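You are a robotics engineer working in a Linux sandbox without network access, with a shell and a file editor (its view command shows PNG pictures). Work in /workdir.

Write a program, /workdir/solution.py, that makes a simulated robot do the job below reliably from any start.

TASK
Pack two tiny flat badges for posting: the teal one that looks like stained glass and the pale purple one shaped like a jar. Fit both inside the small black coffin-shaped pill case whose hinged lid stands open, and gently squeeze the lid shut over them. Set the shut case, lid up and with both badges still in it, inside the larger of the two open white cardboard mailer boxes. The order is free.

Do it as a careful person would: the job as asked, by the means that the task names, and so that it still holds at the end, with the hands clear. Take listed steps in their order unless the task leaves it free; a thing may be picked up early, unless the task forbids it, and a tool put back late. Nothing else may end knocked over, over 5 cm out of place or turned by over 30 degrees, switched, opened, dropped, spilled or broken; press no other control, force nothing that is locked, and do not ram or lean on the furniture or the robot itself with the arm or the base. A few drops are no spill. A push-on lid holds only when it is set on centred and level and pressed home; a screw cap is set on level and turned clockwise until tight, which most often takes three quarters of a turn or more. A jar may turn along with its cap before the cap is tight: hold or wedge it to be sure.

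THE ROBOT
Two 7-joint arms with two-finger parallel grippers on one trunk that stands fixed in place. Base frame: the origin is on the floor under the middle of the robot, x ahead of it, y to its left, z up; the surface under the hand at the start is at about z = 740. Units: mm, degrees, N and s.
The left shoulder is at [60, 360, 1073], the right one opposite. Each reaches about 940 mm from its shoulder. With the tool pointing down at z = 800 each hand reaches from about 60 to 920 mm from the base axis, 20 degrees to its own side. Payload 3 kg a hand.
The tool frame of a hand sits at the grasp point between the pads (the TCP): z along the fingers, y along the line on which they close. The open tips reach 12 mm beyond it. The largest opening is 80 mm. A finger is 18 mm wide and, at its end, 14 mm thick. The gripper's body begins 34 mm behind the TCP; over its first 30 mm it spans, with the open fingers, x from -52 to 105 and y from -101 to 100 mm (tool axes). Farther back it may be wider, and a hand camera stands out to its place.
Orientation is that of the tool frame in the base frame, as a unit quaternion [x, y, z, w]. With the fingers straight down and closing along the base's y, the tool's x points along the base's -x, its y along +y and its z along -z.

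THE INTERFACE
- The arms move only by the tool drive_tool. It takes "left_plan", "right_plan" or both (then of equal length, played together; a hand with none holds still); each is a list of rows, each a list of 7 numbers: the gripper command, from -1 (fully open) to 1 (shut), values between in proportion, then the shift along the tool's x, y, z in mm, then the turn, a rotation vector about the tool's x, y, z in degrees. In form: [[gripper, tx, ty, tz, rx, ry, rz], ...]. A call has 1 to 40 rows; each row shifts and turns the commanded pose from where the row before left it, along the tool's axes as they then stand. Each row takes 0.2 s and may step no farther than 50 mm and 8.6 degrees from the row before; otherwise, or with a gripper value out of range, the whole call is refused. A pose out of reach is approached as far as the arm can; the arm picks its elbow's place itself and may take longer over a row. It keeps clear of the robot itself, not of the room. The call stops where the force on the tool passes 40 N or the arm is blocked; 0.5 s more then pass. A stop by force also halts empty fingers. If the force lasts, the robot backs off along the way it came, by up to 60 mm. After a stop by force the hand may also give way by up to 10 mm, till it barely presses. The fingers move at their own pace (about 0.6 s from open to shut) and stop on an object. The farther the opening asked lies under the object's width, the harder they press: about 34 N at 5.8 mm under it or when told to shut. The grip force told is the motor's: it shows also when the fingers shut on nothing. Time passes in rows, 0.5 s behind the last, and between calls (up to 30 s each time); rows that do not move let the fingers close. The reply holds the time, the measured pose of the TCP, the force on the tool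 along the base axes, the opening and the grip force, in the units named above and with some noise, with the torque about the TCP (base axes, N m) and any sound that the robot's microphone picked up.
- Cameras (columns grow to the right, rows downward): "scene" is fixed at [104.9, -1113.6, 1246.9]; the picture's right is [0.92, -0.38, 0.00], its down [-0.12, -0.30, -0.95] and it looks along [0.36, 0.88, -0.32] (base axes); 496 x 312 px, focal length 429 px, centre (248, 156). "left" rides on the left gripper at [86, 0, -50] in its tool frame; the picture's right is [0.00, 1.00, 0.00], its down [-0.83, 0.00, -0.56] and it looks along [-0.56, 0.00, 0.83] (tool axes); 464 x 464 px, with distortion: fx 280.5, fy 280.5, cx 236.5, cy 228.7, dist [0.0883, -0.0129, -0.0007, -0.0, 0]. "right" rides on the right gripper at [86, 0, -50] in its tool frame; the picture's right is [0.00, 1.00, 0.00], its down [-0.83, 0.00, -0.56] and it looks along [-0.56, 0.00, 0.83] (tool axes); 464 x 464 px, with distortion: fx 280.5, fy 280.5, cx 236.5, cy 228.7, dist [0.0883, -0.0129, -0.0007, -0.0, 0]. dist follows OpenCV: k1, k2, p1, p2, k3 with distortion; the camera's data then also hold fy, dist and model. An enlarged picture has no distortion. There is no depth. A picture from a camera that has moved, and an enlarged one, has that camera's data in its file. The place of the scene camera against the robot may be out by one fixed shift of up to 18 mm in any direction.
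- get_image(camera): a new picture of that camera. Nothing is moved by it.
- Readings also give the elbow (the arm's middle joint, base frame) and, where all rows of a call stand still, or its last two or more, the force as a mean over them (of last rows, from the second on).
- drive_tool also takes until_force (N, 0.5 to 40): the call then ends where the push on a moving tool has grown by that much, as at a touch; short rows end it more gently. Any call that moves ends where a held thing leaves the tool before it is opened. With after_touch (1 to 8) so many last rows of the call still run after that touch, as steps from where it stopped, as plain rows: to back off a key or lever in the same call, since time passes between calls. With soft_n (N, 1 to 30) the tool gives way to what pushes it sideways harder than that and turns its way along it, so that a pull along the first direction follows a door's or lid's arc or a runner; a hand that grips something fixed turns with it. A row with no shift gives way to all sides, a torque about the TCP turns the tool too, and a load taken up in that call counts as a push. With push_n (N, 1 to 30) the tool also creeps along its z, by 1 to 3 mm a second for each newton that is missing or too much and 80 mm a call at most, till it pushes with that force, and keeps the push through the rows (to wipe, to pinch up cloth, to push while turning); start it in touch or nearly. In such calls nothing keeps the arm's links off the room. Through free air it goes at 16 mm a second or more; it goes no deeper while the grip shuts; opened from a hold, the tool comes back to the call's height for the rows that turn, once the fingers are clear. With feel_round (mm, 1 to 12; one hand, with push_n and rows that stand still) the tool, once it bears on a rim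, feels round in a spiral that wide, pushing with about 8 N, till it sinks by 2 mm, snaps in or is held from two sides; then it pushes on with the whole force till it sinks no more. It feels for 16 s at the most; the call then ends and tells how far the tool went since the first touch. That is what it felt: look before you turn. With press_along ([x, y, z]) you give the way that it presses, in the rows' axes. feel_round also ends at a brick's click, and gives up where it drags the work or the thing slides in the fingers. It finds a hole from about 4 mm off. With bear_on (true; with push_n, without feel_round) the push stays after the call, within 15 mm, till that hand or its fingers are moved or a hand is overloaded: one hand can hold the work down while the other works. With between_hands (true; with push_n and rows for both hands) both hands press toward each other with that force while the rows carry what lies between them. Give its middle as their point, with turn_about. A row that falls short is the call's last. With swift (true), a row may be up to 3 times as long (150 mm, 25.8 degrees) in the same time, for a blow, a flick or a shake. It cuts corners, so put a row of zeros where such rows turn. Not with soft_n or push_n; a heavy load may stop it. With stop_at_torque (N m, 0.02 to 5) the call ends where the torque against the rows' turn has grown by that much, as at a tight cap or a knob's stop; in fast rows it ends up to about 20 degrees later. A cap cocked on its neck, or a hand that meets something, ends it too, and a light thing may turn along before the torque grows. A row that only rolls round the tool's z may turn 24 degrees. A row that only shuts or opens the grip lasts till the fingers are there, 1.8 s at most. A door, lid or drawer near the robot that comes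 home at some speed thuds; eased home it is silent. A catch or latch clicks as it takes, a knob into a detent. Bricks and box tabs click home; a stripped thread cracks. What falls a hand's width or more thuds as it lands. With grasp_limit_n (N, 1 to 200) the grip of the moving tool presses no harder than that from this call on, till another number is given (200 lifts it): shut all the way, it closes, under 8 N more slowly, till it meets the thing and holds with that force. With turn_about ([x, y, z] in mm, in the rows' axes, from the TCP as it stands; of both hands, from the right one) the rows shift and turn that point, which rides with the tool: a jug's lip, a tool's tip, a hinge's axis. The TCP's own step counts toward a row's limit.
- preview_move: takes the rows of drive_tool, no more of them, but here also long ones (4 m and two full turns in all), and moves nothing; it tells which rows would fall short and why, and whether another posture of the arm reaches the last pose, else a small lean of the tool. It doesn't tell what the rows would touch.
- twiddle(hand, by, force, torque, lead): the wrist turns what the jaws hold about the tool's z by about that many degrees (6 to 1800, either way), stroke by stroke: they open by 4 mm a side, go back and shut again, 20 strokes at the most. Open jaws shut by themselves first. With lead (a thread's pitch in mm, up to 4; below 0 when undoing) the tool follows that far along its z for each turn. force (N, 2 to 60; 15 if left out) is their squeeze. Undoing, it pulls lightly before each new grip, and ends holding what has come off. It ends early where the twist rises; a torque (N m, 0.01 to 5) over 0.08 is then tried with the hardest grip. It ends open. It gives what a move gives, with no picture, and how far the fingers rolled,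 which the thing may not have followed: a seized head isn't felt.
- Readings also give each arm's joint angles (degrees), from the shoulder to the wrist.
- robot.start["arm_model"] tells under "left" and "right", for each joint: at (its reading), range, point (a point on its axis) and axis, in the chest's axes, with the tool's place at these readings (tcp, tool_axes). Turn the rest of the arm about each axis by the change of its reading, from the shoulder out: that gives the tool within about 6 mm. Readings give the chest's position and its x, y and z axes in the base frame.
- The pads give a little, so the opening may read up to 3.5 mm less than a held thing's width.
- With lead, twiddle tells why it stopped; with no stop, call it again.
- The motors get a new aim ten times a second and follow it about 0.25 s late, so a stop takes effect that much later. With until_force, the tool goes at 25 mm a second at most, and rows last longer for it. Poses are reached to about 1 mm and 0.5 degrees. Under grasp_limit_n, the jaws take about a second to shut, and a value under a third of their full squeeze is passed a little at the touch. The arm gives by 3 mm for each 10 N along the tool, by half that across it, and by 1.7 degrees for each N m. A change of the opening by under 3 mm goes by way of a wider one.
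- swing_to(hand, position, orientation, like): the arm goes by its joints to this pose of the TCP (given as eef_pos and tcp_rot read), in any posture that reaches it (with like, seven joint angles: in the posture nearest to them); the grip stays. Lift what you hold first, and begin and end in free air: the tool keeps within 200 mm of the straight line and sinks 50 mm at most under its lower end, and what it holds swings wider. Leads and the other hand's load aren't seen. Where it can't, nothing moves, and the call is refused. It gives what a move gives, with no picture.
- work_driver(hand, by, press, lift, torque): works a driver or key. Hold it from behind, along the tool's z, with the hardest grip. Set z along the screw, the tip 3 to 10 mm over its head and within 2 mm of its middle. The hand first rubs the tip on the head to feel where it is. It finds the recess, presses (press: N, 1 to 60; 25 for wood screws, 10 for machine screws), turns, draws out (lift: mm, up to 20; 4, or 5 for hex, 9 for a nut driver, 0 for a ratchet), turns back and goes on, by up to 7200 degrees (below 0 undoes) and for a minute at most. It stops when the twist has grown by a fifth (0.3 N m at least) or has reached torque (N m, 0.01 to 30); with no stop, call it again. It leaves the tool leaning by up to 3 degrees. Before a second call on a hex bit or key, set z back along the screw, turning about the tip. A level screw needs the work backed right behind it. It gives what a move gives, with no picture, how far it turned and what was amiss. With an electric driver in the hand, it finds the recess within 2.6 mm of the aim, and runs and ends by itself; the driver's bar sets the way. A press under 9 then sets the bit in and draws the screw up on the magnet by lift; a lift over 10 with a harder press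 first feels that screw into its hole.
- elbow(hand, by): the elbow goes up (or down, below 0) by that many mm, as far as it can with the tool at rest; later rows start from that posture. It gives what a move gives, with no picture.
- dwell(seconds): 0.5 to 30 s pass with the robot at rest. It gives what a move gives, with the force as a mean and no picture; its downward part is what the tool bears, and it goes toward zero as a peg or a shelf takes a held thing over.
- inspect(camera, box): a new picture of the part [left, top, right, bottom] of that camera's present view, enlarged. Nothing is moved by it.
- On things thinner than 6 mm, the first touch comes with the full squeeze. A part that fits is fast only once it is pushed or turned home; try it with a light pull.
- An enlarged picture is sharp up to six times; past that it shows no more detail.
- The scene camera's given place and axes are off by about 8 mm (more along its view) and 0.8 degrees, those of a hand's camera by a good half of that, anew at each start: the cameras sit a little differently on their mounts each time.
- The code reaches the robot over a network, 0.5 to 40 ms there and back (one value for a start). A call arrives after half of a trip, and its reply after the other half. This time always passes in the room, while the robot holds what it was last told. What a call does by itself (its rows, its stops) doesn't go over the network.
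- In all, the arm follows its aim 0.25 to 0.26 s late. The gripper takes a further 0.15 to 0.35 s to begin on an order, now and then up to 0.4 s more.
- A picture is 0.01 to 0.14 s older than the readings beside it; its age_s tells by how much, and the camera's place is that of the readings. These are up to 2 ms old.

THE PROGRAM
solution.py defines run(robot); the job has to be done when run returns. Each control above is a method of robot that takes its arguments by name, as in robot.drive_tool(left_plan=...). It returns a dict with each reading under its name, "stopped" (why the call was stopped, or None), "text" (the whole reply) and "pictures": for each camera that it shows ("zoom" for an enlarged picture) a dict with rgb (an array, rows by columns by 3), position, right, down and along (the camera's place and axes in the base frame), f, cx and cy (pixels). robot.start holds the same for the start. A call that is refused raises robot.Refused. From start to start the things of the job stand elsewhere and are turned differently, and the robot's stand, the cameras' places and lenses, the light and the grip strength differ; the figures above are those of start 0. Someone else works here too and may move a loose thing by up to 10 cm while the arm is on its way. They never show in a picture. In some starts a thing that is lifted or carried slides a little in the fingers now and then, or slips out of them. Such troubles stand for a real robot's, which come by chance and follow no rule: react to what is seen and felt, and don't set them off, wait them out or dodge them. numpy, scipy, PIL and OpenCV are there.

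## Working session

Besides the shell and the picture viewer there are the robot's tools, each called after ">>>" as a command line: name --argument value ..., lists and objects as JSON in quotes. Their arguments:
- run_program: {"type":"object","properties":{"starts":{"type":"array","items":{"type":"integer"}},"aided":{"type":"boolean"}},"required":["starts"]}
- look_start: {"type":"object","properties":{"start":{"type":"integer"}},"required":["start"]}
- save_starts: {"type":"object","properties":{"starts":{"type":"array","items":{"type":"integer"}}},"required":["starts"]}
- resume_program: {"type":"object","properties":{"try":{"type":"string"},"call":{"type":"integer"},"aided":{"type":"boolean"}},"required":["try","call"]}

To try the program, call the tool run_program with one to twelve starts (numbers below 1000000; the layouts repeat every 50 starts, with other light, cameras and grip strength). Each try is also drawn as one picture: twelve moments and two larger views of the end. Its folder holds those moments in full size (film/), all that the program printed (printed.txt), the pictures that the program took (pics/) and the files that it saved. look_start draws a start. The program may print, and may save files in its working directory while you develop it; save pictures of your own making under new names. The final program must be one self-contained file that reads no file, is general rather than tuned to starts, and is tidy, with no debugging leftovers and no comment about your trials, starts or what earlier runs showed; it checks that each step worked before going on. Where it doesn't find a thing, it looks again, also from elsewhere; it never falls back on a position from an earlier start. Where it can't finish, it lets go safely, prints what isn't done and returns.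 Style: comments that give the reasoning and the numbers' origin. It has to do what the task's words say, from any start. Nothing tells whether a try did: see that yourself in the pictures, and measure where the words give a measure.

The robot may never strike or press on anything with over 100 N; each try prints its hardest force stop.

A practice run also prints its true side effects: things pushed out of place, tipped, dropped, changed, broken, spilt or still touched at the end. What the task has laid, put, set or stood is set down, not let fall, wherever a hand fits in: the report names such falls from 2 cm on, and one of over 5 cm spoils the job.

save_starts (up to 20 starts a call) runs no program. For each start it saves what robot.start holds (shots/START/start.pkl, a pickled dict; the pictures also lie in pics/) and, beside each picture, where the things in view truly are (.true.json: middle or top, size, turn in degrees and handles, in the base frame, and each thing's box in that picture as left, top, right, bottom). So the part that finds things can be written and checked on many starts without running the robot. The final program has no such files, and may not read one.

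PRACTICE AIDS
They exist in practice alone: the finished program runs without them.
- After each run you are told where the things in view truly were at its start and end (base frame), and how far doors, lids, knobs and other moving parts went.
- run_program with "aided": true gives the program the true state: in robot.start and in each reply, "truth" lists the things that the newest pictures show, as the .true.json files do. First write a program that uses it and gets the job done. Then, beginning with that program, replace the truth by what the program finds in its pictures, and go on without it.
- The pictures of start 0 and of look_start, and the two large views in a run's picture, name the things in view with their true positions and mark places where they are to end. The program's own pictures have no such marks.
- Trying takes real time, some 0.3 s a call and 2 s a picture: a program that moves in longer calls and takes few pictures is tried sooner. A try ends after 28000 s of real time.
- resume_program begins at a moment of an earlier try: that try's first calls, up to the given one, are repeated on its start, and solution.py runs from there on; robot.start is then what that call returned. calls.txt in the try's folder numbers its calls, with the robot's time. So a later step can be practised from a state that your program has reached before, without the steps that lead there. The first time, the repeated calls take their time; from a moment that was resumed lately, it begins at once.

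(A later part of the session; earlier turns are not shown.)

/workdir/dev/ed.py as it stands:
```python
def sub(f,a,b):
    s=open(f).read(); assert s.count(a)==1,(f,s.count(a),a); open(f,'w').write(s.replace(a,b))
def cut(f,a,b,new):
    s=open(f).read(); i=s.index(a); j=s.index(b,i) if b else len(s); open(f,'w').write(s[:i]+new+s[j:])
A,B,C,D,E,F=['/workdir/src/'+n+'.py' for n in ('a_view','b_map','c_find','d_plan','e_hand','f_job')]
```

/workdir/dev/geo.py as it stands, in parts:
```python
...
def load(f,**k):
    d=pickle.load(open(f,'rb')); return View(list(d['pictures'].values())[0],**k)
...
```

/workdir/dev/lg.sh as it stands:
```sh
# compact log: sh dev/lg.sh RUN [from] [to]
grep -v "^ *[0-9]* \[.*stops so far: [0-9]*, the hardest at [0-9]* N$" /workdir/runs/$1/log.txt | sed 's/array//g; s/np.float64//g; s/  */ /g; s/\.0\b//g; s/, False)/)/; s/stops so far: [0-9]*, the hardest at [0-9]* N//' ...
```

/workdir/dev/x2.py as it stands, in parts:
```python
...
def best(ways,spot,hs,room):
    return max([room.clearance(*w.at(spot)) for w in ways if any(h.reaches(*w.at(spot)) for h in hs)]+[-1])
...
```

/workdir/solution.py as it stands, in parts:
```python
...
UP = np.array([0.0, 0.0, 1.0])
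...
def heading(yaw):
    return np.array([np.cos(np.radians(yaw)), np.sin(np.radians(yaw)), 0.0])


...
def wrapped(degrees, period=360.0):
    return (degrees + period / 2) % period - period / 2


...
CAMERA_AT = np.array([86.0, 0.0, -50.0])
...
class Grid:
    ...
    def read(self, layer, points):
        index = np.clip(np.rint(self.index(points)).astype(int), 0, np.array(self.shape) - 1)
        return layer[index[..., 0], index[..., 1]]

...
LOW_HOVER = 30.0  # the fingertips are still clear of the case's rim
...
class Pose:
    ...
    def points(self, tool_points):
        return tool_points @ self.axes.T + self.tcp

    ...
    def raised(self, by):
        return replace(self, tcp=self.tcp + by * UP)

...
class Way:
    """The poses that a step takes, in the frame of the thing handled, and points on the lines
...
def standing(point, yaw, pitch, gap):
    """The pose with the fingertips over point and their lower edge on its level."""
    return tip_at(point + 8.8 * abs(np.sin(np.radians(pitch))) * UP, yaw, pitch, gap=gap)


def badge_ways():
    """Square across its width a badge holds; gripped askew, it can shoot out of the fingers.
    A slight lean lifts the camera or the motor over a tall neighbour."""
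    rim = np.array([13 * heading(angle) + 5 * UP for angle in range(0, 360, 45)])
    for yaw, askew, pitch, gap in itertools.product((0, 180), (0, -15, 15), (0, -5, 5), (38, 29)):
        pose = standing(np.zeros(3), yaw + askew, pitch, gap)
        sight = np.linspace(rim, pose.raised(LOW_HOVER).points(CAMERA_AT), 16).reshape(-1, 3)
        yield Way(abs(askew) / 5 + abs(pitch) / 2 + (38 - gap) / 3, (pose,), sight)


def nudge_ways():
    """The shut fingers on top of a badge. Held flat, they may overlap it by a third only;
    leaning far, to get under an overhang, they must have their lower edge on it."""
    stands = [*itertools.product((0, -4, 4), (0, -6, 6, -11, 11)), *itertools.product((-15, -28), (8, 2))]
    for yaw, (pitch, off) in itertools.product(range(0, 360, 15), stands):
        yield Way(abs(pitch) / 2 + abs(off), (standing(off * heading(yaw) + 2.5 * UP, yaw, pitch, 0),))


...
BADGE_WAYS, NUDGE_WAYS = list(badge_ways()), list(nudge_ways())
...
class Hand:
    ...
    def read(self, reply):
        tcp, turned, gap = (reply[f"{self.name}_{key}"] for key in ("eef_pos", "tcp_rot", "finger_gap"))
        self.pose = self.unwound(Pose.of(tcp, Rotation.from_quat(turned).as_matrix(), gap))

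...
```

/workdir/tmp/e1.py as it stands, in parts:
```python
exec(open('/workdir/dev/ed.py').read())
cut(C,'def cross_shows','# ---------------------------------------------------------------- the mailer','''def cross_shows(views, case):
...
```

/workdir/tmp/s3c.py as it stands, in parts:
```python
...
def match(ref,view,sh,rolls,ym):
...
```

View /workdir/tmp/mp.png

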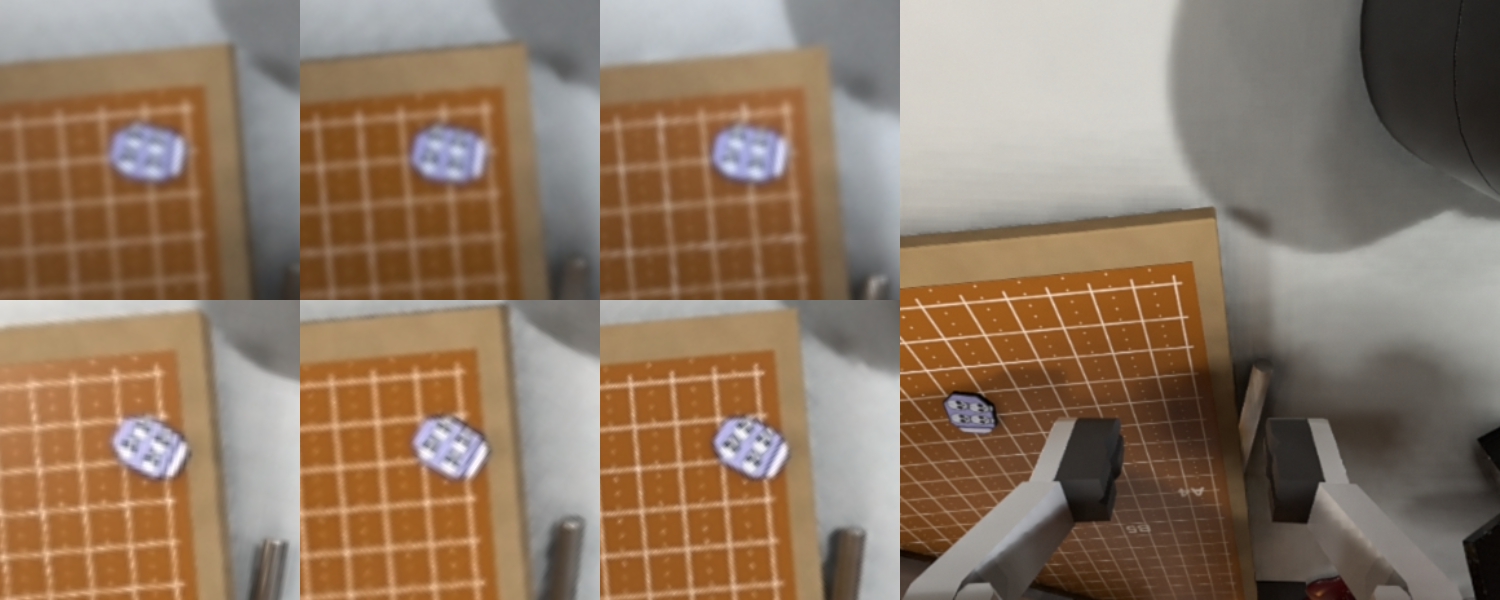

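```bash
cd /workdir && cp -r src tmp/src_ctx12a && python3 - <<'EOF'
exec(open('dev/ed.py').read())
cut(D, 'def badge_ways():', 'def nudge_ways():', '''def badge_ways():
    """Square across its 19 mm width a badge holds best. Next comes square along its 24 mm length,
    which turns the gripper's long body away from a tall neighbour; a slight lean lifts the camera
    or the motor over one. Gripped far askew, a badge can shoot out of the fingers."""
    rim = np.array([13 * heading(angle) + 5 * UP for angle in range(0, 360, 45)])
    sides = ((0, 19), (180, 19), (90, 24), (-90, 24))
    for (yaw, span), askew, pitch, spare in itertools.product(sides, (0, -15, 15), (0, -5, 5), (19, 10)):
        pose = standing(np.zeros(3), yaw + askew, pitch, span + spare)
        sight = np.linspace(rim, pose.raised(LOW_HOVER).points(CAMERA_AT), 16).reshape(-1, 3)
        yield Way(abs(askew) / 5 + abs(pitch) / 2 + (19 - spare) / 3 + span - 19, (pose,), sight)


''')
EOF
cat > dev/lw.py <<'EOF'


# ======== development: lengthwise grips only (not part of the program)
BADGE_WAYS[:] = [w for w in BADGE_WAYS if abs(wrapped(w.poses[0].yaw, 180)) > 45]
EOF
cat src/*.py dev/trace.py dev/lw.py > solution.py && python3 -c "import solution; print(len(solution.BADGE_WAYS))"
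```

```text
36
```

>>> run_program --starts '[43,47,45,393,394]' --aided true

```text
start 43: the program ran to its end; ended at 314 s after 179 calls; force stops 0; side effects: none; picture: runs/041_start43/film.png
truly, at the start (base frame, mm): stained glass badge middle [360.0, -276.0, 741.0], turned 170.0 degrees; hinged pill case middle [558.0, 122.0, 748.0], turned -49.0 degrees; skull jar badge middle [346.0, -20.0, 741.0], turned -72.0 degrees; pill case lid middle [536.0, 145.0, 772.0], turned to 115.0 degrees (shut 0.0, open 115.0); large white mailer box top [700.0, -161.0, 762.0], turned -132.0 degrees; right dust flap of the large white mailer box middle [637.0, -227.0, 844.0], turned to 125.0 degrees (shut 0.0, open 200.0); jointed skeleton toy middle [601.0, 375.0, 774.0], turned -90.0 degrees; plush bat middle [677.0, 236.0, 793.0]; tuck of the brown mailer box middle [795.0, -334.0, 884.0], turned to 78.0 degrees (shut 0.0, open 90.0); skeleton arm middle [600.0, 325.0, 753.0], turned to 0.8 degrees (shut -45.0, open 45.0); skeleton arm middle [597.0, 401.0, 756.0], turned to 0.0 degrees (shut -45.0, open 45.0); hooded figurine middle [753.0, 432.0, 814.0], turned -90.0 degrees; skeleton leg middle [542.0, 336.0, 753.0], turned to 9.3 degrees (shut -45.0, open 45.0); skeleton leg middle [538.0, 361.0, 754.0], turned to -15.0 degrees (shut -45.0, open 45.0); sealed tube of pins middle [586.0, 267.0, 756.0], turned -65.0 degrees; wrapped planner middle [617.0, 327.0, 746.0], turned -90.0 degrees
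truly, at the end (base frame, mm): stained glass badge middle [706.0, -155.0, 766.0], turned -140.0 degrees; hinged pill case middle [702.0, -162.0, 770.0], turned -28.0 degrees; skull jar badge middle [710.0, -148.0, 769.0], turned -126.0 degrees; pill case lid middle [702.0, -160.0, 781.0], turned to -0.0 degrees (shut 0.0, open 115.0); coffin box lid middle [409.0, 398.0, 782.0], turned -90.0 degrees; printed zip pouch middle [405.0, 556.0, 756.0], its own corners [[348.0, 641.0, 753.0], [320.0, 480.0, 754.0], [498.0, 451.0, 759.0], [507.0, 683.0, 757.0]], 97% lying open; coffin box middle [409.0, 398.0, 759.0], turned -90.0 degrees; key ring middle [454.0, -556.0, 742.0], turned to 0.0 degrees (shut -80.0, open 80.0); cat keychain middle [401.0, -548.0, 742.0], turned -90.0 degrees; potion bottle ornament middle [547.0, 428.0, 748.0], turned -90.0 degrees; ghost earrings on card middle [385.0, 343.0, 747.0], turned -90.0 degrees; oval ghost plaque middle [420.0, -750.0, 742.0], turned -90.0 degrees; rag doll charm middle [492.0, 353.0, 747.0], turned -90.0 degrees; skeleton leg middle [538.0, 361.0, 754.0], turned to -15.0 degrees (shut -45.0, open 45.0); potion bottle ornament middle [585.0, 432.0, 746.0], turned -90.0 degrees; skeleton hand on backing card middle [563.0, 565.0, 743.0], turned -90.0 degrees
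truly, parts that move: pill case lid turns from 0 (shut) to 115 (open) degrees: 115 at the start, 0 to 115 on the way, -0 at the end; right dust flap of the large white mailer box turns from 0 (shut) to 200 (open) degrees: 125 at the start, 125 to 125 on the way, 125 at the end; tuck of the brown mailer box turns from 0 (shut) to 90 (open) degrees: 78 at the start, 78 to 78 on the way, 78 at the end; skeleton arm turns from -45 (shut) to 45 (open) degrees: 0.8 at the start, 0.8 to 0.8 on the way, 0.8 at the end; skeleton arm turns from -45 (shut) to 45 (open) degrees: 0 at the start, 0 to 0 on the way, 0 at the end; skeleton leg turns from -45 (shut) to 45 (open) degrees: 9.3 at the start, 9.3 to 9.3 on the way, 9.3 at the end; skeleton leg turns from -45 (shut) to 45 (open) degrees: -15 at the start, -15 to -15 on the way, -15 at the end; skeleton leg turns from -45 (shut) to 45 (open) degrees: -15 at the start, -15 to -15 on the way, -15 at the end
Setback: the jar badge slipped out of the fingers.
Done.

start 47: the program ran to its end; ended at 263 s after 154 calls; force stops 0; side effects: none; picture: runs/041_start47/film.png
truly, at the start (base frame, mm): stained glass badge middle [419.0, -57.0, 741.0], turned -34.0 degrees; hinged pill case middle [654.0, 122.0, 748.0], turned 154.0 degrees; pill case lid middle [682.0, 109.0, 772.0], turned to 115.0 degrees (shut 0.0, open 115.0); large white mailer box top [750.0, -161.0, 762.0], turned -132.0 degrees; right dust flap of the large white mailer box middle [687.0, -227.0, 844.0], turned to 125.0 degrees (shut 0.0, open 200.0); lid of the large white mailer box middle [672.0, -90.0, 817.0], turned to 192.4 degrees (shut 0.0, open 205.0); tuck of the large white mailer box middle [628.0, -50.0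, 806.0], turned to 86.0 degrees (shut 0.0, open 90.0); spider pen middle [456.0, 252.0, 747.0], turned -95.0 degrees; coffin box lid middle [459.0, 398.0, 782.0], turned -90.0 degrees; bookmark middle [485.0, 223.0, 745.0], turned -90.0 degrees; feather page marker middle [451.0, 237.0, 743.0], turned -90.0 degrees; sticky note pack middle [460.0, 296.0, 744.0], turned -90.0 degrees; feather page marker middle [452.0, 234.0, 742.0], turned -90.0 degrees; feather page marker middle [454.0, 229.0, 741.0], turned -90.0 degrees; heart box lid middle [420.0, 81.0, 786.0], turned -90.0 degrees; key ring middle [448.0, 190.0, 742.0], turned to -0.1 degrees (shut -80.0, open 80.0)
truly, at the end (base frame, mm): stained glass badge middle [753.0, -157.0, 766.0], turned -128.0 degrees; hinged pill case middle [753.0, -152.0, 770.0], turned 154.0 degrees; pill case lid middle [754.0, -154.0, 781.0], turned to -0.0 degrees (shut 0.0, open 115.0); coffin box lid middle [459.0, 398.0, 782.0], turned -90.0 degrees; printed zip pouch middle [455.0, 556.0, 756.0], its own corners [[398.0, 641.0, 753.0], [370.0, 480.0, 754.0], [548.0, 451.0, 759.0], [557.0, 683.0, 757.0]], 97% lying open; coffin box middle [459.0, 398.0, 759.0], turned -90.0 degrees; cat keychain middle [451.0, -548.0, 742.0], turned -90.0 degrees; key ring middle [504.0, -556.0, 742.0], turned to 0.0 degrees (shut -80.0, open 80.0); ghost earrings on card middle [435.0, 343.0, 747.0], turned -90.0 degrees; oval ghost plaque middle [470.0, -750.0, 742.0], turned -90.0 degrees; rag doll charm middle [542.0, 353.0, 747.0], turned -90.0 degrees; potion bottle ornament middle [597.0, 428.0, 748.0], turned -90.0 degrees; potion bottle ornament middle [603.0, 444.0, 744.0], turned -90.0 degrees; sticky note pack middle [460.0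, 296.0, 744.0], turned -90.0 degrees; skeleton leg middle [588.0, 361.0, 754.0], turned to -15.0 degrees (shut -45.0, open 45.0); skeleton sock middle [467.0, 669.0, 747.0], its own corners [[399.0, 697.0, 741.0], [344.0, 567.0, 738.0], [629.0, 652.0, 747.0], [641.0, 720.0, 742.0]], 100% lying open
truly, parts that move: pill case lid turns from 0 (shut) to 115 (open) degrees: 115 at the start, 0 to 115 on the way, -0 at the end; right dust flap of the large white mailer box turns from 0 (shut) to 200 (open) degrees: 125 at the start, 125 to 125 on the way, 125 at the end; lid of the large white mailer box turns from 0 (shut) to 205 (open) degrees: 192.4 at the start, 192.4 to 192.7 on the way, 192.7 at the end; tuck of the large white mailer box turns from 0 (shut) to 90 (open) degrees: 86 at the start, 86 to 86 on the way, 86 at the end; key ring turns from -80 (shut) to 80 (open) degrees: -0.1 at the start, -0.1 to 0 on the way, 0 at the end; skeleton leg turns from -45 (shut) to 45 (open) degrees: -15 at the start, -15 to 9.3 on the way, -15 at the end; pen button slides from 0 (shut) to 5 (open) mm: -0 at the start, -0 to -0 on the way, -0 at the end; left dust flap of the large white mailer box turns from 0 (shut) to 200 (open) degrees: 96 at the start, 96 to 96 on the way, 96 at the end
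Done.

start 45: the program ran to its end; ended at 345 s after 191 calls; force stops 0; side effects: none; picture: runs/041_start45/film.png
truly, at the start (base frame, mm): stained glass badge middle [401.0, -219.0, 741.0], turned -52.0 degrees; hinged pill case middle [562.0, 154.0, 748.0], turned -144.0 degrees; pill case lid middle [587.0, 174.0, 772.0], turned to 115.0 degrees (shut 0.0, open 115.0); large white mailer box top [750.0, -111.0, 762.0], turned -132.0 degrees; right dust flap of the large white mailer box middle [687.0, -177.0, 844.0], turned to 125.0 degrees (shut 0.0, open 200.0); lid of the large white mailer box middle [672.0, -40.0, 817.0], turned to 192.4 degrees (shut 0.0, open 205.0); heart box lid middle [420.0, 131.0, 786.0], turned -90.0 degrees; tuck of the large white mailer box middle [628.0, 0.0, 806.0], turned to 86.0 degrees (shut 0.0, open 90.0); key ring middle [448.0, 240.0, 742.0], turned to -0.1 degrees (shut -80.0, open 80.0); heart box middle [420.0, 131.0, 761.0], turned -90.0 degrees; bookmark middle [485.0, 273.0, 745.0], turned -90.0 degrees; spider pen middle [456.0, 302.0, 747.0], turned -95.0 degrees; feather page marker middle [454.0, 279.0, 741.0], turned -90.0 degrees; feather page marker middle [451.0, 287.0, 743.0], turned -90.0 degrees; feather page marker middle [452.0, 284.0, 742.0], turned -90.0 degrees; web heart keychain middle [392.0, 227.0, 742.0], turned -90.0 degrees
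truly, at the end (base frame, mm): hinged pill case middle [753.0, -104.0, 770.0], turned 154.0 degrees; pill case lid middle [754.0, -106.0, 781.0], turned to -0.0 degrees (shut 0.0, open 115.0); coffin box lid middle [459.0, 448.0, 782.0], turned -90.0 degrees; coffin box middle [459.0, 448.0, 759.0], turned -90.0 degrees; ghost earrings on card middle [435.0, 393.0, 747.0], turned -90.0 degrees; oval ghost plaque middle [470.0, -700.0, 742.0], turned -90.0 degrees; printed zip pouch middle [455.0, 606.0, 756.0], its own corners [[398.0, 691.0, 753.0], [370.0, 530.0, 754.0], [548.0, 501.0, 759.0], [557.0, 733.0, 757.0]], 97% lying open; cat keychain middle [451.0, -498.0, 742.0], turned -90.0 degrees; rag doll charm middle [542.0, 403.0, 747.0], turned -90.0 degrees; sticky note pack middle [460.0, 346.0, 744.0], turned -90.0 degrees; key ring middle [504.0, -506.0, 742.0], turned to 0.0 degrees (shut -80.0, open 80.0); skeleton leg middle [588.0, 411.0, 754.0], turned to -15.0 degrees (shut -45.0, open 45.0); potion bottle ornament middle [597.0, 478.0, 748.0], turned -90.0 degrees; zombie charm middle [537.0, 364.0, 741.0], turned -90.0 degrees; spider pen middle [456.0, 302.0, 747.0], turned -95.0 degrees; skull charm middle [521.0, 334.0, 743.0], turned -90.0 degrees
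truly, parts that move: pill case lid turns from 0 (shut) to 115 (open) degrees: 115 at the start, 0 to 115 on the way, -0 at the end; right dust flap of the large white mailer box turns from 0 (shut) to 200 (open) degrees: 125 at the start, 125 to 125 on the way, 125 at the end; lid of the large white mailer box turns from 0 (shut) to 205 (open) degrees: 192.4 at the start, 192.4 to 192.4 on the way, 192.4 at the end; tuck of the large white mailer box turns from 0 (shut) to 90 (open) degrees: 86 at the start, 86 to 86 on the way, 86 at the end; key ring turns from -80 (shut) to 80 (open) degrees: -0.1 at the start, -0.1 to 0 on the way, 0 at the end; key ring turns from -80 (shut) to 80 (open) degrees: -0.1 at the start, -0.1 to -0.1 on the way, -0.1 at the end; key ring turns from -80 (shut) to 80 (open) degrees: 0 at the start, 0 to 0 on the way, 0 at the end; skeleton leg turns from -45 (shut) to 45 (open) degrees: -15 at the start, -15 to -15 on the way, -15 at the end
Setback: the jar badge has slid in the fingers.
Done.

start 393: the program ran to its end; ended at 291 s after 164 calls; force stops 0; side effects: none; picture: runs/041_start393/film.png
truly, at the start (base frame, mm): stained glass badge middle [360.0, -276.0, 741.0], turned 170.0 degrees; hinged pill case middle [558.0, 122.0, 748.0], turned -49.0 degrees; skull jar badge middle [346.0, -20.0, 741.0], turned -72.0 degrees; pill case lid middle [536.0, 145.0, 772.0], turned to 115.0 degrees (shut 0.0, open 115.0); large white mailer box top [700.0, -161.0, 762.0], turned -132.0 degrees; plush bat middle [677.0, 236.0, 793.0]; right dust flap of the large white mailer box middle [637.0, -227.0, 844.0], turned to 125.0 degrees (shut 0.0, open 200.0); sealed tube of pins middle [586.0,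 267.0, 756.0], turned -65.0 degrees; string doll middle [608.0, 235.0, 752.0], turned -90.0 degrees; tuck of the brown mailer box middle [795.0, -334.0, 884.0], turned to 78.0 degrees (shut 0.0, open 90.0); skeleton arm middle [600.0, 325.0, 753.0], turned to 0.8 degrees (shut -45.0, open 45.0); jointed skeleton toy middle [601.0, 375.0, 774.0], turned -90.0 degrees; skeleton leg middle [542.0, 336.0, 753.0], turned to 9.3 degrees (shut -45.0, open 45.0); skeleton leg middle [538.0, 361.0, 754.0], turned to -15.0 degrees (shut -45.0, open 45.0); wrapped planner middle [617.0, 327.0, 746.0], turned -90.0 degrees; pen button middle [479.0, 247.0, 746.0], slid to -0.0 (shut 0.0, open 5.0)
truly, at the end (base frame, mm): hinged pill case middle [705.0, -166.0, 770.0], turned -25.0 degrees; pill case lid middle [704.0, -164.0, 781.0], turned to -0.0 degrees (shut 0.0, open 115.0); large white mailer box top [700.0, -160.0, 762.0], turned -132.0 degrees; coffin box lid middle [409.0, 398.0, 782.0], turned -90.0 degrees; printed zip pouch middle [405.0, 556.0, 756.0], its own corners [[348.0, 641.0, 753.0], [320.0, 480.0, 754.0], [498.0, 451.0, 759.0], [507.0, 683.0, 757.0]], 97% lying open; coffin box middle [409.0, 398.0, 759.0], turned -90.0 degrees; key ring middle [454.0, -556.0, 742.0], turned to 0.0 degrees (shut -80.0, open 80.0); cat keychain middle [401.0, -548.0, 742.0], turned -90.0 degrees; potion bottle ornament middle [547.0, 428.0, 748.0], turned -90.0 degrees; ghost earrings on card middle [385.0, 343.0, 747.0], turned -90.0 degrees; potion bottle ornament middle [553.0, 444.0, 744.0], turned -90.0 degrees; oval ghost plaque middle [420.0, -750.0, 742.0], turned -90.0 degrees; rag doll charm middle [492.0, 353.0, 747.0], turned -90.0 degrees; skeleton leg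 middle [538.0, 361.0, 754.0], turned to -15.0 degrees (shut -45.0, open 45.0); potion bottle ornament middle [585.0, 432.0, 746.0], turned -90.0 degrees; skeleton hand on backing card middle [563.0, 565.0, 743.0], turned -90.0 degrees
truly, parts that move: pill case lid turns from 0 (shut) to 115 (open) degrees: 115 at the start, -0 to 115 on the way, -0 at the end; right dust flap of the large white mailer box turns from 0 (shut) to 200 (open) degrees: 125 at the start, 125 to 125 on the way, 125 at the end; tuck of the brown mailer box turns from 0 (shut) to 90 (open) degrees: 78 at the start, 78 to 78 on the way, 78 at the end; skeleton arm turns from -45 (shut) to 45 (open) degrees: 0.8 at the start, 0.8 to 0.8 on the way, 0.8 at the end; skeleton leg turns from -45 (shut) to 45 (open) degrees: 9.3 at the start, 9.3 to 9.3 on the way, 9.3 at the end; skeleton leg turns from -45 (shut) to 45 (open) degrees: -15 at the start, -15 to -15 on the way, -15 at the end; pen button slides from 0 (shut) to 5 (open) mm: -0 at the start, -0 to -0 on the way, -0 at the end; key ring turns from -80 (shut) to 80 (open) degrees: 0 at the start, -0.1 to 0 on the way, 0 at the end
Setback: the jar badge is not under the fingertips.
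Done.

start 394: the program ran to its end; ended at 558 s after 333 calls; force stops 0; side effects: none; picture: runs/041_start394/film.png
truly, at the start (base frame, mm): stained glass badge middle [448.0, -324.0, 741.0], turned -95.0 degrees; hinged pill case middle [583.0, 39.0, 748.0], turned -114.0 degrees; skull jar badge middle [377.0, -156.0, 741.0], turned 57.0 degrees; pill case lid middle [595.0, 68.0, 772.0], turned to 115.0 degrees (shut 0.0, open 115.0); large white mailer box top [750.0, -211.0, 762.0], turned -132.0 degrees; right dust flap of the large white mailer box middle [687.0, -277.0, 844.0], turned to 125.0 degrees (shut 0.0, open 200.0); plush bat middle [727.0, 186.0, 793.0]; sealed tube of pins middle [636.0, 217.0, 756.0], turned -65.0 degrees; string doll middle [658.0, 185.0, 752.0], turned -90.0 degrees; lid of the large white mailer box middle [672.0, -140.0, 817.0], turned to 192.4 degrees (shut 0.0, open 205.0); tuck of the large white mailer box middle [628.0, -100.0, 806.0], turned to 86.0 degrees (shut 0.0, open 90.0); skeleton arm middle [650.0, 275.0, 753.0], turned to 0.8 degrees (shut -45.0, open 45.0); jointed skeleton toy middle [651.0, 325.0, 774.0], turned -90.0 degrees; melting skull figurine middle [793.0, 36.0, 800.0], turned -90.0 degrees; rose skull figurine middle [826.0, 297.0, 792.0], turned -90.0 degrees; wrapped planner middle [667.0, 277.0, 746.0], turned -90.0 degrees
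truly, at the end (base frame, mm): stained glass badge middle [755.0, -208.0, 766.0], turned -136.0 degrees; hinged pill case middle [754.0, -212.0, 770.0], turned -25.0 degrees; skull jar badge middle [749.0, -212.0, 769.0], turned 102.0 degrees; pill case lid middle [753.0, -210.0, 781.0], turned to -0.0 degrees (shut 0.0, open 115.0); coffin box lid middle [459.0, 348.0, 782.0], turned -90.0 degrees; printed zip pouch middle [455.0, 506.0, 756.0], its own corners [[398.0, 591.0, 753.0], [370.0, 430.0, 754.0], [548.0, 401.0, 759.0], [557.0, 633.0, 757.0]], 97% lying open; cat keychain middle [451.0, -598.0, 742.0], turned -90.0 degrees; key ring middle [504.0, -606.0, 742.0], turned to 0.0 degrees (shut -80.0, open 80.0); coffin box middle [459.0, 348.0, 759.0], turned -90.0 degrees; skeleton sock middle [467.0, 619.0, 747.0], its own corners [[399.0, 647.0, 741.0], [344.0, 517.0, 738.0], [629.0, 602.0, 747.0], [641.0, 670.0, 742.0]], 100% lying open; back long flap of the tall grey carton middle [672.0, 736.0, 976.0], turned to 91.0 degrees (shut 0.0, open 200.0); postage stamp badge middle [550.0, -500.0, 741.0], turned -90.0 degrees; ghost earrings on card middle [435.0, 293.0, 747.0], turned -90.0 degrees; oval ghost plaque middle [470.0, -800.0, 742.0], turned -90.0 degrees; skeleton hand on backing card middle [613.0, 514.0, 743.0], turned -90.0 degrees; potion bottle ornament middle [597.0, 378.0, 748.0], turned -90.0 degrees
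truly, parts that move: pill case lid turns from 0 (shut) to 115 (open) degrees: 115 at the start, 0 to 115 on the way, -0 at the end; right dust flap of the large white mailer box turns from 0 (shut) to 200 (open) degrees: 125 at the start, 125 to 125 on the way, 125 at the end; lid of the large white mailer box turns from 0 (shut) to 205 (open) degrees: 192.4 at the start, 192.4 to 192.6 on the way, 192.6 at the end; tuck of the large white mailer box turns from 0 (shut) to 90 (open) degrees: 86 at the start, 86 to 86 on the way, 86 at the end; skeleton arm turns from -45 (shut) to 45 (open) degrees: 0.8 at the start, 0.8 to 0.8 on the way, 0.8 at the end; skeleton leg turns from -45 (shut) to 45 (open) degrees: 9.3 at the start, 9.3 to 9.3 on the way, 9.3 at the end; key ring turns from -80 (shut) to 80 (open) degrees: 0 at the start, -0.1 to 0 on the way, 0 at the end; back long flap of the tall grey carton turns from 0 (shut) to 200 (open) degrees: 91 at the start, 91 to 91 on the way, 91 at the end
Setback: the right hand did not get to [588.  69. 832.].
Setback: the jar badge slipped out of the fingers.
Setback: the jar badge slipped out of the fingers.
Setback: the jar badge slipped out of the fingers.
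Setback: the jar badge slipped out of the fingers.
Setback: the jar badge slipped out of the fingers.
Done.
```

```bash
cd /workdir; for r in 043 ; do :; done; for r in 041_start43 041_start394 041_start45; do echo == $r; sh dev/lg.sh $r | grep -v "level\|lies_in False\|sight pill" | awk '/pick_badge jar/{p=1} /squeeze_lid/{p=0} p' | cut -c1-150 | head -70; done
```

```text
== 041_start43
#107 pick_badge jar badge right
 110 sight jar badge [369.1 -42.9 740. 55.3] ([367, -41, 741], -108, 0)
 way 75 -5 43
 114 [370.1, -43.8, 752.9] 44 stopped in row 8 (righ..touch
 grip [369.6 -43.5 752.9] 21.3
 slid 0
#118 lay_badge right
 way right 178 0 0 26 28
 122 [544.5, 129.9, 801.7] 9.5 stopped in row 8 (right hand): the held thing left the tool; the commanded pose is now the measured one
 !! the jar badge slipped out of the fingers
#122 look_round jar badge
 lies_in True ([548, 139, 747], -136, 0)
== 041_start394
#101 pick_badge jar badge right
 104 sight jar badge [ 397.2 -157. 740. 47.6] ([397, -156, 741], 58, 0)
 way 105 0 43
 108 [397.4, -156.3, 752.4] 43.1 stopped in row 15 (rig..touch
 grip [ 397. -156.8 752.2] 23.4
 slid 0
#112 lay_badge right
 way right 178 0 0 26 27
 113 [430, -150.4, 801.5] 14.3 stopped in row 5 (right hand): the held thing left the tool; the commanded pose is now the measured one
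 !! the right hand did not get to [588. 69. 832.]
#113 lay_badge right
 way right 178 0 0 26 27
 !! the jar badge slipped out of the fingers
#116 look_round jar badge
 125 sight jar badge None ([441, -164, 741], 111, 0)
#125 survey
 [584.8 73.3 740. 227.4 115. ] {'jar badge': ([ 440. , -162.8, 740. , -84. ])} [ 749.4 -210.3 761.1 47.7]
#172 pick_badge jar badge right
 175 sight jar badge [ 438.7 -163.5 740. -84. ] ([441, -164, 741], 111, 0)
 way 90 0 43
 179 [439.7, -163.6, 752.3] 42.4 stopped in row 12 (rig..touch
 grip [ 440.3 -163.8 752.6] 21.3
 slid None
#183 lay_badge right
 way right 178 0 0 26 25
 184 [439.5, -165.6, 791.3] 0 stopped in row 3 (right hand): the held thing left the tool; the commanded pose is now the measured one
 !! the jar badge slipped out of the fingers
#184 look_round jar badge
 193 sight jar badge [ 438.4 -166. 740. -75.3] ([440, -166, 741], 118, 0)
#193 pick_badge jar badge right
 196 sight jar badge [ 438. -165.7 740. -75.3] ([440, -166, 741], 118, 0)
 way 90 0 43
 200 [438.4, -164.7, 752.3] 43.4 stopped in row 13 (rig..touch
 grip [ 439.6 -164.4 752.6] 21.3
 202 [438.3, -165.7, 775.7] 0.1 stopped in row 5 (right hand): the held thing left the tool; the commanded pose is now the measured one
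 !! the jar badge slipped out of the fingers
#202 look_round jar badge
 211 sight jar badge [ 436.7 -162.3 740. -57.2] ([438, -162, 741], 134, 0)
#211 pick_badge jar badge right
 214 sight jar badge [ 438.7 -161.3 740. -57.2] ([438, -162, 741], 134, 0)
 way -90 0 43
 218 [439.3, -161, 752.3] 42.6 stopped in row 15 (rig..touch
 grip [ 439.3 -161. 752.3] 21.6
 slid 0
#222 lay_badge right
 way right 178 0 0 26 25
 223 [550.8, -36.4, 806] 9 stopped in row 21 (right hand): the held thing left the tool; the commanded pose is now the measured one
 !! the jar badge slipped out of the fingers
#223 look_round jar badge
 232 sight jar badge [557. -30.5 740. -73. ] ([558, -28, 741], -7, 0)
#232 nudge_badge jar badge
 nudge ('right', 30, 0, 11, ([565. , -6.5, 740. , -85. ]))
 236 [548.2, -23.4, 754.4] 0 stopped in row 12 (rig..touch
#239 look_round jar badge
 248 sight jar badge [566.1 -6. 740. -35.5] ([567, -6, 741], -18, 0)
#248 nudge_badge jar badge
 nudge ('right', 30, 4, 2, ([542.1, 18. , 740. , -75.5]))
 252 [567.6, -6, 754.9] 0 stopped in row 13 (rig..touch
#255 look_round jar badge
 264 sight jar badge [541.8 15.4 740. -67.8] ([543, 16, 741], -55, 0)
#264 pick_badge jar badge right
 267 sight jar badge [540.9 15.8 740. -67.8] ([543, 16, 741], -55, 0)
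 way 90 5 43
 271 [540.8, 15.5, 753.2] 42.8 stopped in row 14 (rig..touch
 grip [540.8 15.4 753.2] 21.4
 slid 0.5
#275 lay_badge right
 way right 178 0 0 26 25
 276 [589.6, 71.2, 831.1] 9.4 stopped in row 8 (right hand): the held thing left the tool; the commanded pose is now the measured one
 !! the jar badge slipped out of the fingers
== 041_start45
#101 pick_badge jar badge right
 104 sight jar badge [396.8 -82.6 740. 72.7] ([395, -83, 741], 82, 0)
 way 90 0 43
 108 [397.2, -83.4, 752.5] 42.7 stopped in row 12 (rig..touch
 grip [397.2 -83.4 752.5] 21.4
 slid 1.5
#112 lay_badge right
 way right 178 0 0 26 24
 slid 5.5
 !! the jar badge has slid in the fingers
#117 put_down right
 122 [394.2, -83.4, 752.5] 21.4 stopped in row 18 (rig..touch
 126 sight jar badge [396.5 -83.3 740. 72.7] ([396, -84, 741], 95, 0)
#126 pick_badge jar badge right
 129 sight jar badge [396.7 -83.3 740. 72.7] ([396, -84, 741], 95, 0)
 way 90 0 43
 133 [396.7, -83, 752.1] 42.6 stopped in row 16 (rig..touch
 grip [396.8 -83. 752.1] 21.6
 slid 1.5
#137 lay_badge right
 way right 178 0 0 26 24
 slid 1.5
 144 [593.5, 166.6, 758.3] 21.6 stopped in row 19 (rig..touch
 lies_in True ([594, 167, 747], -29, 0)
```

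```bash
cd /workdir && sh dev/lg.sh 041_start394 | grep -v "level" | grep -B6 -A3 "did not get" | cut -c1-200; grep -n "" runs/041_start394/moves.txt | awk -F: '$2+0>=70 && $2+0<=110' | cut -d: -f2- | cut -c1-190 | head -30
```

```text
 108 [397.4, -156.3, 752.4] 43.1 stopped in row 15 (rig..touch
 grip [ 397. -156.8 752.2] 23.4
 slid 0
#112 lay_badge right
 way right 178 0 0 26 27
 113 [430, -150.4, 801.5] 14.3 stopped in row 5 (right hand): the held thing left the tool; the commanded pose is now the measured one
 !! the right hand did not get to [588. 69. 832.]
#113 lay_badge right
 way right 178 0 0 26 27
 !! the jar badge slipped out of the fingers
70 112.0 r 27 [448.0, -324.2, 752.3] 43.4 0.1 [0.1, 0.1, 0.5] [-18, 23, 14, 151, -42, 8, -142] stopped in row 14 (rig..touch
71 114.5 r 4 [448.3, -324.3, 752.3] 23.2 8.5 [-0.2, -0.2, 0.3] [-18, 23, 13, 151, -42, 7, -142]
72 116.1 r 5 [447.9, -324.6, 777.0] 23.2 8.4 [0.0, 1.0, -0.6] [-24, 18, 21, 153, -36, 10, -147]
73 117.0 r 2 [448.1, -324.0, 792.4] 23.2 8.3 [-0.2, 0.2, -0.4] [-28, 15, 26, 155, -31, 12, -151]
75 123.8 r 30 [591.0, 68.8, 831.4] 23.1 11.1 [-0.9, -0.1, -0.1] [31, 41, 8, 95, -8, 44, -1]
76 124.7 r 2 [587.1, 68.7, 832.1] 23.1 11.0 [0.0, -1.1, -1.1] [31, 40, 8, 96, -8, 43, -1]
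78 127.5 r 11 [586.2, 69.0, 785.3] 23.1 10.7 [-0.5, 0.1, 0.0] [31, 45, 8, 95, -9, 39, -1]
80 129.3 r 6 [587.6, 69.3, 763.3] 23.1 11.0 [-0.7, -0.2, 0.5] [32, 48, 7, 93, -9, 38, -1]
81 135.0 r 38 [588.5, 69.8, 755.3] 23.1 11.1 [-1.8, 0.4, 1.2] [32, 49, 7, 93, -9, 37, 0] stopped in row 26 (rig..touch
82 136.7 r 4 [587.6, 70.6, 755.5] 29.2 0.1 [-0.4, 0.0, -0.4] [32, 49, 7, 92, -9, 38, 0]
83 138.2 r 5 [588.1, 69.7, 780.4] 29.2 0.0 [0.6, 0.4, -0.3] [32, 46, 8, 93, -9, 40, 0]
84 139.5 r 4 [590.0, 70.6, 832.6] 29.2 0.0 [0.1, 0.5, 0.5] [31, 41, 8, 94, -8, 44, -1]
86 146.2 r 10 [373.9, -157.1, 831.0] 0.0 12.4 [-0.5, -0.5, -0.1] [21, 3, 10, 158, -3, 21, -10]
87 147.3 r 3 [377.7, -155.5, 784.9] 0.0 12.6 [0.1, -0.8, 0.3] [23, 13, 7, 155, -11, 14, -4]
88 149.2 r 7 [378.5, -153.4, 759.8] 0.0 12.1 [0.1, 1.2, -0.5] [25, 19, 4, 154, -14, 11, -1]
89 152.0 r 27 [379.3, -154.6, 754.7] 0.0 13.2 [-0.5, 0.2, 0.3] [25, 20, 4, 153, -14, 10, -1] stopped in row 12 (rig..touch
90 154.3 r 9 [400.5, -154.7, 754.7] 0.0 12.6 [-0.4, 0.2, 3.4] [23, 21, 4, 150, -14, 11, -4]
91 155.8 r 5 [400.7, -154.8, 778.1] 0.0 12.5 [0.8, -0.3, -0.7] [21, 16, 7, 152, -12, 14, -5]
92 157.2 r 4 [401.1, -154.4, 831.0] 0.0 12.5 [0.4, 0.1, -0.4] [18, 6, 11, 154, -5, 23, -10]
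93 160.7 r 15 [379.7, -159.5, 962.6] 79.9 0.0 [1.0, 0.2, 0.5] [16, -17, 12, 153, 18, 50, 52]
94 161.6 r 2 [379.8, -159.5, 962.5] 79.9 0.2 [1.0, 0.9, -0.4] [16, -17, 12, 153, 18, 50, 52]
96 164.6 r 12 [345.6, -174.3, 963.1] 79.9 0.0 [-0.1, -0.2, -0.2] [24, -20, 8, 155, 4, 57, -3]
97 165.5 r 2 [345.5, -175.6, 963.1] 79.9 0.1 [-0.6, -0.7, 0.9] [24, -20, 9, 155, 3, 56, -2]
99 168.4 r 12 [374.5, -150.1, 963.4] 79.9 0.1 [1.2, 0.8, 0.1] [31, -17, 6, 153, -11, 49, -57]
100 169.3 r 2 [375.8, -151.0, 963.2] 79.9 0.1 [0.4, 0.5, 0.6] [31, -17, 6, 153, -12, 49, -57]
102 172.2 r 11 [395.5, -157.1, 828.7] 43.1 0.2 [-0.1, 0.1, -0.6] [32, 5, -1, 157, 0, 16, -121]
103 173.1 r 2 [395.4, -157.3, 829.6] 43.1 0.0 [0.3, 1.1, -0.1] [32, 5, -1, 157, 0, 16, -121]
105 175.8 r 11 [399.2, -157.3, 782.0] 43.1 0.0 [0.2, 0.3, 0.3] [31, 15, 0, 155, 0, 8, -121]
107 177.8 r 7 [397.0, -156.4, 758.1] 43.1 0.0 [0.1, -1.0, 0.5] [30, 20, 0, 154, 0, 5, -121]
108 181.3 r 29 [397.4, -156.3, 752.4] 43.1 0.0 [0.3, 0.0, 0.2] [32, 21, 0, 153, 3, 4, -123] stopped in row 15 (rig..touch
```

```bash
cd /workdir && cat > dev/grips.py <<'EOF'
import glob,re,sys,collections,numpy as np
rows=[]
for f in sorted(glob.glob('runs/0*_start*/log.txt')):
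    L=open(f).read().split('\n'); cur=None
    mv={}
    try:
        for l in open(f.replace('log.txt','moves.txt')):
            m=re.match(r'(\d+) ([\d.]+) (\w) (\d+) \[(.*?)\] ([\d.]+) ([\d.]+) \[(.*?)\]',l)
            if m: mv[int(m[1])]=(float(m[2]),[float(x) for x in m[5].split(',')],float(m[6]),float(m[7]),[float(x) for x in m[8].split(',')])
    except FileNotFoundError: pass
    for l in L:
        m=re.match(r'#(\d+) pick_badge (\w+) badge (\w+)',l)
        if m: cur=dict(run=f.split('/')[1],kind=m[2],hand=m[3],way=None,gap=None,out=None,n=None); continue
        if cur is None: continue
        if '#### drop' in l: cur=None; continue
        m=re.match(r'\s+way (-?[\d.]+) (-?[\d.]+) ([\d.]+)$',l)
        if m and cur['gap'] is None: cur['way']=tuple(float(x) for x in m.groups())
        m=re.match(r'\s+(\d+) \[.*touch',l)
        if m and cur['gap'] is None: cur['n']=int(m[1])
        m=re.match(r'\s+grip \[(.*)\] ([\d.]+)',l)
        if m and cur['gap'] is None: cur['gap']=float(m[2]); cur['z']=float(m[1].split()[2]); continue
        if cur['gap'] is None: continue
        out='slip' if 'left the tool' in l or 'slipped out' in l else 'slid' if 'has slid' in l else 'ok' if 'lies_in' in l or 'put_down' in l else None
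        if out:
            cur['out']=out; n=cur['n']
            cur['f']=mv.get(n+1,(0,0,0,0,[0,0,0]))[3] if n else 0
            cur['fz']=mv.get(n+1,(0,0,0,0,[0,0,0]))[4][2] if n else 0
            m=re.match(r'\s+(\d+) \[',l); cur['dt']=round(mv[int(m[1])][0]-mv[n+1][0],1) if m and n and int(m[1]) in mv and n+1 in mv else None
            rows.append(cur); cur=None
if __name__=='__main__':
    c=collections.Counter((r['kind'],'len' if r['way'] and abs((r['way'][0]+90)%180-90)>45 else 'wid',r['out']) for r in rows)
    print(sorted(c.items()))
    for r in rows:
        if r['out']=='slip': print(r['run'],r['kind'],r['hand'][0],r['way'],r['gap'],r['z'],'F',r['f'],'fz',r['fz'],'dt',r['dt'])
    for k in ('teal','jar'):
        a=np.array([(r['gap'],r['z'],r['f'],r['fz']) for r in rows if r['kind']==k and r['out']=='ok' and r['run']<'041' and r['run']>'025'])
        print(k,'ok gap/z/F/fz percentiles',np.percentile(a,[5,25,50,75,95],axis=0).T.round(1).tolist())
EOF
python3 dev/grips.py
```

```text
[(('jar', 'len', 'ok'), 3), (('jar', 'len', 'slid'), 1), (('jar', 'len', 'slip'), 6), (('jar', 'wid', 'ok'), 130), (('jar', 'wid', 'slid'), 22), (('jar', 'wid', 'slip'), 17), (('teal', 'len', 'ok'), 5), (('teal', 'wid', 'ok'), 121), (('teal', 'wid', 'slid'), 6), (('teal', 'wid', 'slip'), 2)]
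031_start187 jar r (-15.0, 0.0, 38.0) 15.8 752.2 F 9.1 fz -0.7 dt 2.3
031_start205 jar r (-15.0, 5.0, 38.0) 15.8 752.8 F 8.3 fz 0.3 dt 4.3
032_start306 jar r (0.0, 0.0, 38.0) 15.8 752.4 F 8.8 fz -0.5 dt 2.2
032_start306 jar r (0.0, -5.0, 38.0) 15.5 753.1 F 9.2 fz 0.6 dt 3.4
032_start306 jar r (0.0, -5.0, 38.0) 15.7 753.5 F 9.7 fz 0.3 dt 2.0
032_start306 jar l (180.0, 5.0, 38.0) 16.1 753.1 F 9.2 fz -0.6 dt 2.3
032_start306 jar l (180.0, 0.0, 38.0) 15.9 752.4 F 9.6 fz -0.1 dt 2.1
032_start309 teal r (0.0, 0.0, 38.0) 18.2 752.5 F 8.6 fz 0.1 dt 6.7
032_start313 jar r (-15.0, 0.0, 38.0) 15.9 752.2 F 8.7 fz -0.1 dt 5.0
032_start313 jar r (0.0, 0.0, 29.0) 15.9 752.5 F 9.1 fz 0.0 dt 4.4
033_start322 jar r (0.0, 0.0, 38.0) 15.7 752.4 F 9.3 fz 0.3 dt 5.0
034_start355 jar r (0.0, 0.0, 38.0) 16.0 752.3 F 10.0 fz 0.6 dt 5.4
037_start370 teal r (0.0, 0.0, 38.0) 26.0 752.2 F 0.2 fz 0.4 dt None
037_start374 jar r (-15.0, 0.0, 38.0) 15.7 752.3 F 10.6 fz -0.2 dt 4.5
038_start376 jar r (180.0, 0.0, 38.0) 15.9 752.6 F 9.3 fz -0.7 dt 1.9
038_start379 jar r (0.0, 0.0, 38.0) 15.7 752.3 F 9.9 fz 0.5 dt 5.4
040_start390 jar r (0.0, 0.0, 38.0) 15.8 752.6 F 7.7 fz 0.3 dt 6.6
040_start392 jar l (180.0, 0.0, 38.0) 15.8 752.3 F 8.3 fz 0.4 dt 2.3
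040_start398 jar r (0.0, 0.0, 38.0) 15.9 752.3 F 0 fz 0 dt None
041_start394 jar r (105.0, 0.0, 43.0) 23.4 752.2 F 8.6 fz -0.1 dt 4.1
041_start394 jar r (90.0, 0.0, 43.0) 21.3 752.6 F 8.5 fz 0.5 dt 3.6
041_start394 jar r (90.0, 0.0, 43.0) 21.3 752.6 F 8.1 fz 0.0 dt 2.2
041_start394 jar r (-90.0, 0.0, 43.0) 21.6 752.3 F 8.4 fz -0.6 dt 7.3
041_start394 jar r (90.0, 5.0, 43.0) 21.4 753.2 F 8.4 fz -0.3 dt 5.0
041_start43 jar r (75.0, -5.0, 43.0) 21.3 752.9 F 9.6 fz -0.3 dt 11.0
teal ok gap/z/F/fz percentiles [[18.1, 18.3, 18.4, 18.6, 19.0], [752.2, 752.3, 752.4, 752.5, 753.0], [6.4, 7.9, 8.7, 9.3, 11.1], [-0.7, -0.3, 0.0, 0.3, 0.8]]
jar ok gap/z/F/fz percentiles [[15.6, 15.8, 15.8, 16.0, 16.1], [752.2, 752.4, 752.5, 752.7, 753.3], [6.3, 7.9, 8.6, 9.3, 10.1], [-0.8, -0.3, 0.0, 0.4, 0.8]]
```

```bash
cd /workdir && python3 - <<'EOF'
import pickle,glob,cv2,numpy as np
tiles=[]
fs=sorted(glob.glob('runs/041_start394/*slid2.pkl'))[:5]+sorted(glob.glob('runs/040_start392/*slid2.pkl'))[:7]
for f in fs:
    d=pickle.load(open(f,'rb')); im=d[1]['rgb'][...,::-1]
    c=cv2.resize(im[265:365,167:307],None,fx=2.25,fy=2.25,interpolation=cv2.INTER_CUBIC).copy()
    cv2.putText(c,f.split('start')[1][:8]+' %.1f'%d[1]['gap'],(2,14),0,0.5,(0,255,0),1); tiles.append(c)
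while len(tiles)%4: tiles.append(np.zeros_like(tiles[0]))
cv2.imwrite('tmp/mp.png',np.vstack([np.hstack(tiles[i:i+4]) for i in range(0,len(tiles),4)]))
EOF
python3 - <<'EOF'
import json,glob
for f in glob.glob('/workdir/shots/*/pics/*.true.json')[:40]:
    j=json.load(open(f)); j=j if isinstance(j,list) else j.get('things',j)
    s={e['name']:e.get('size') for e in j if 'badge' in e['name'] and 'stamp' not in e['name']}
    if len(s)==2: print(s); break
EOF
```

```text
{'stained glass badge': [24.0, 19.0, 3.0], 'skull jar badge': [24.0, 19.0, 2.0]}
```

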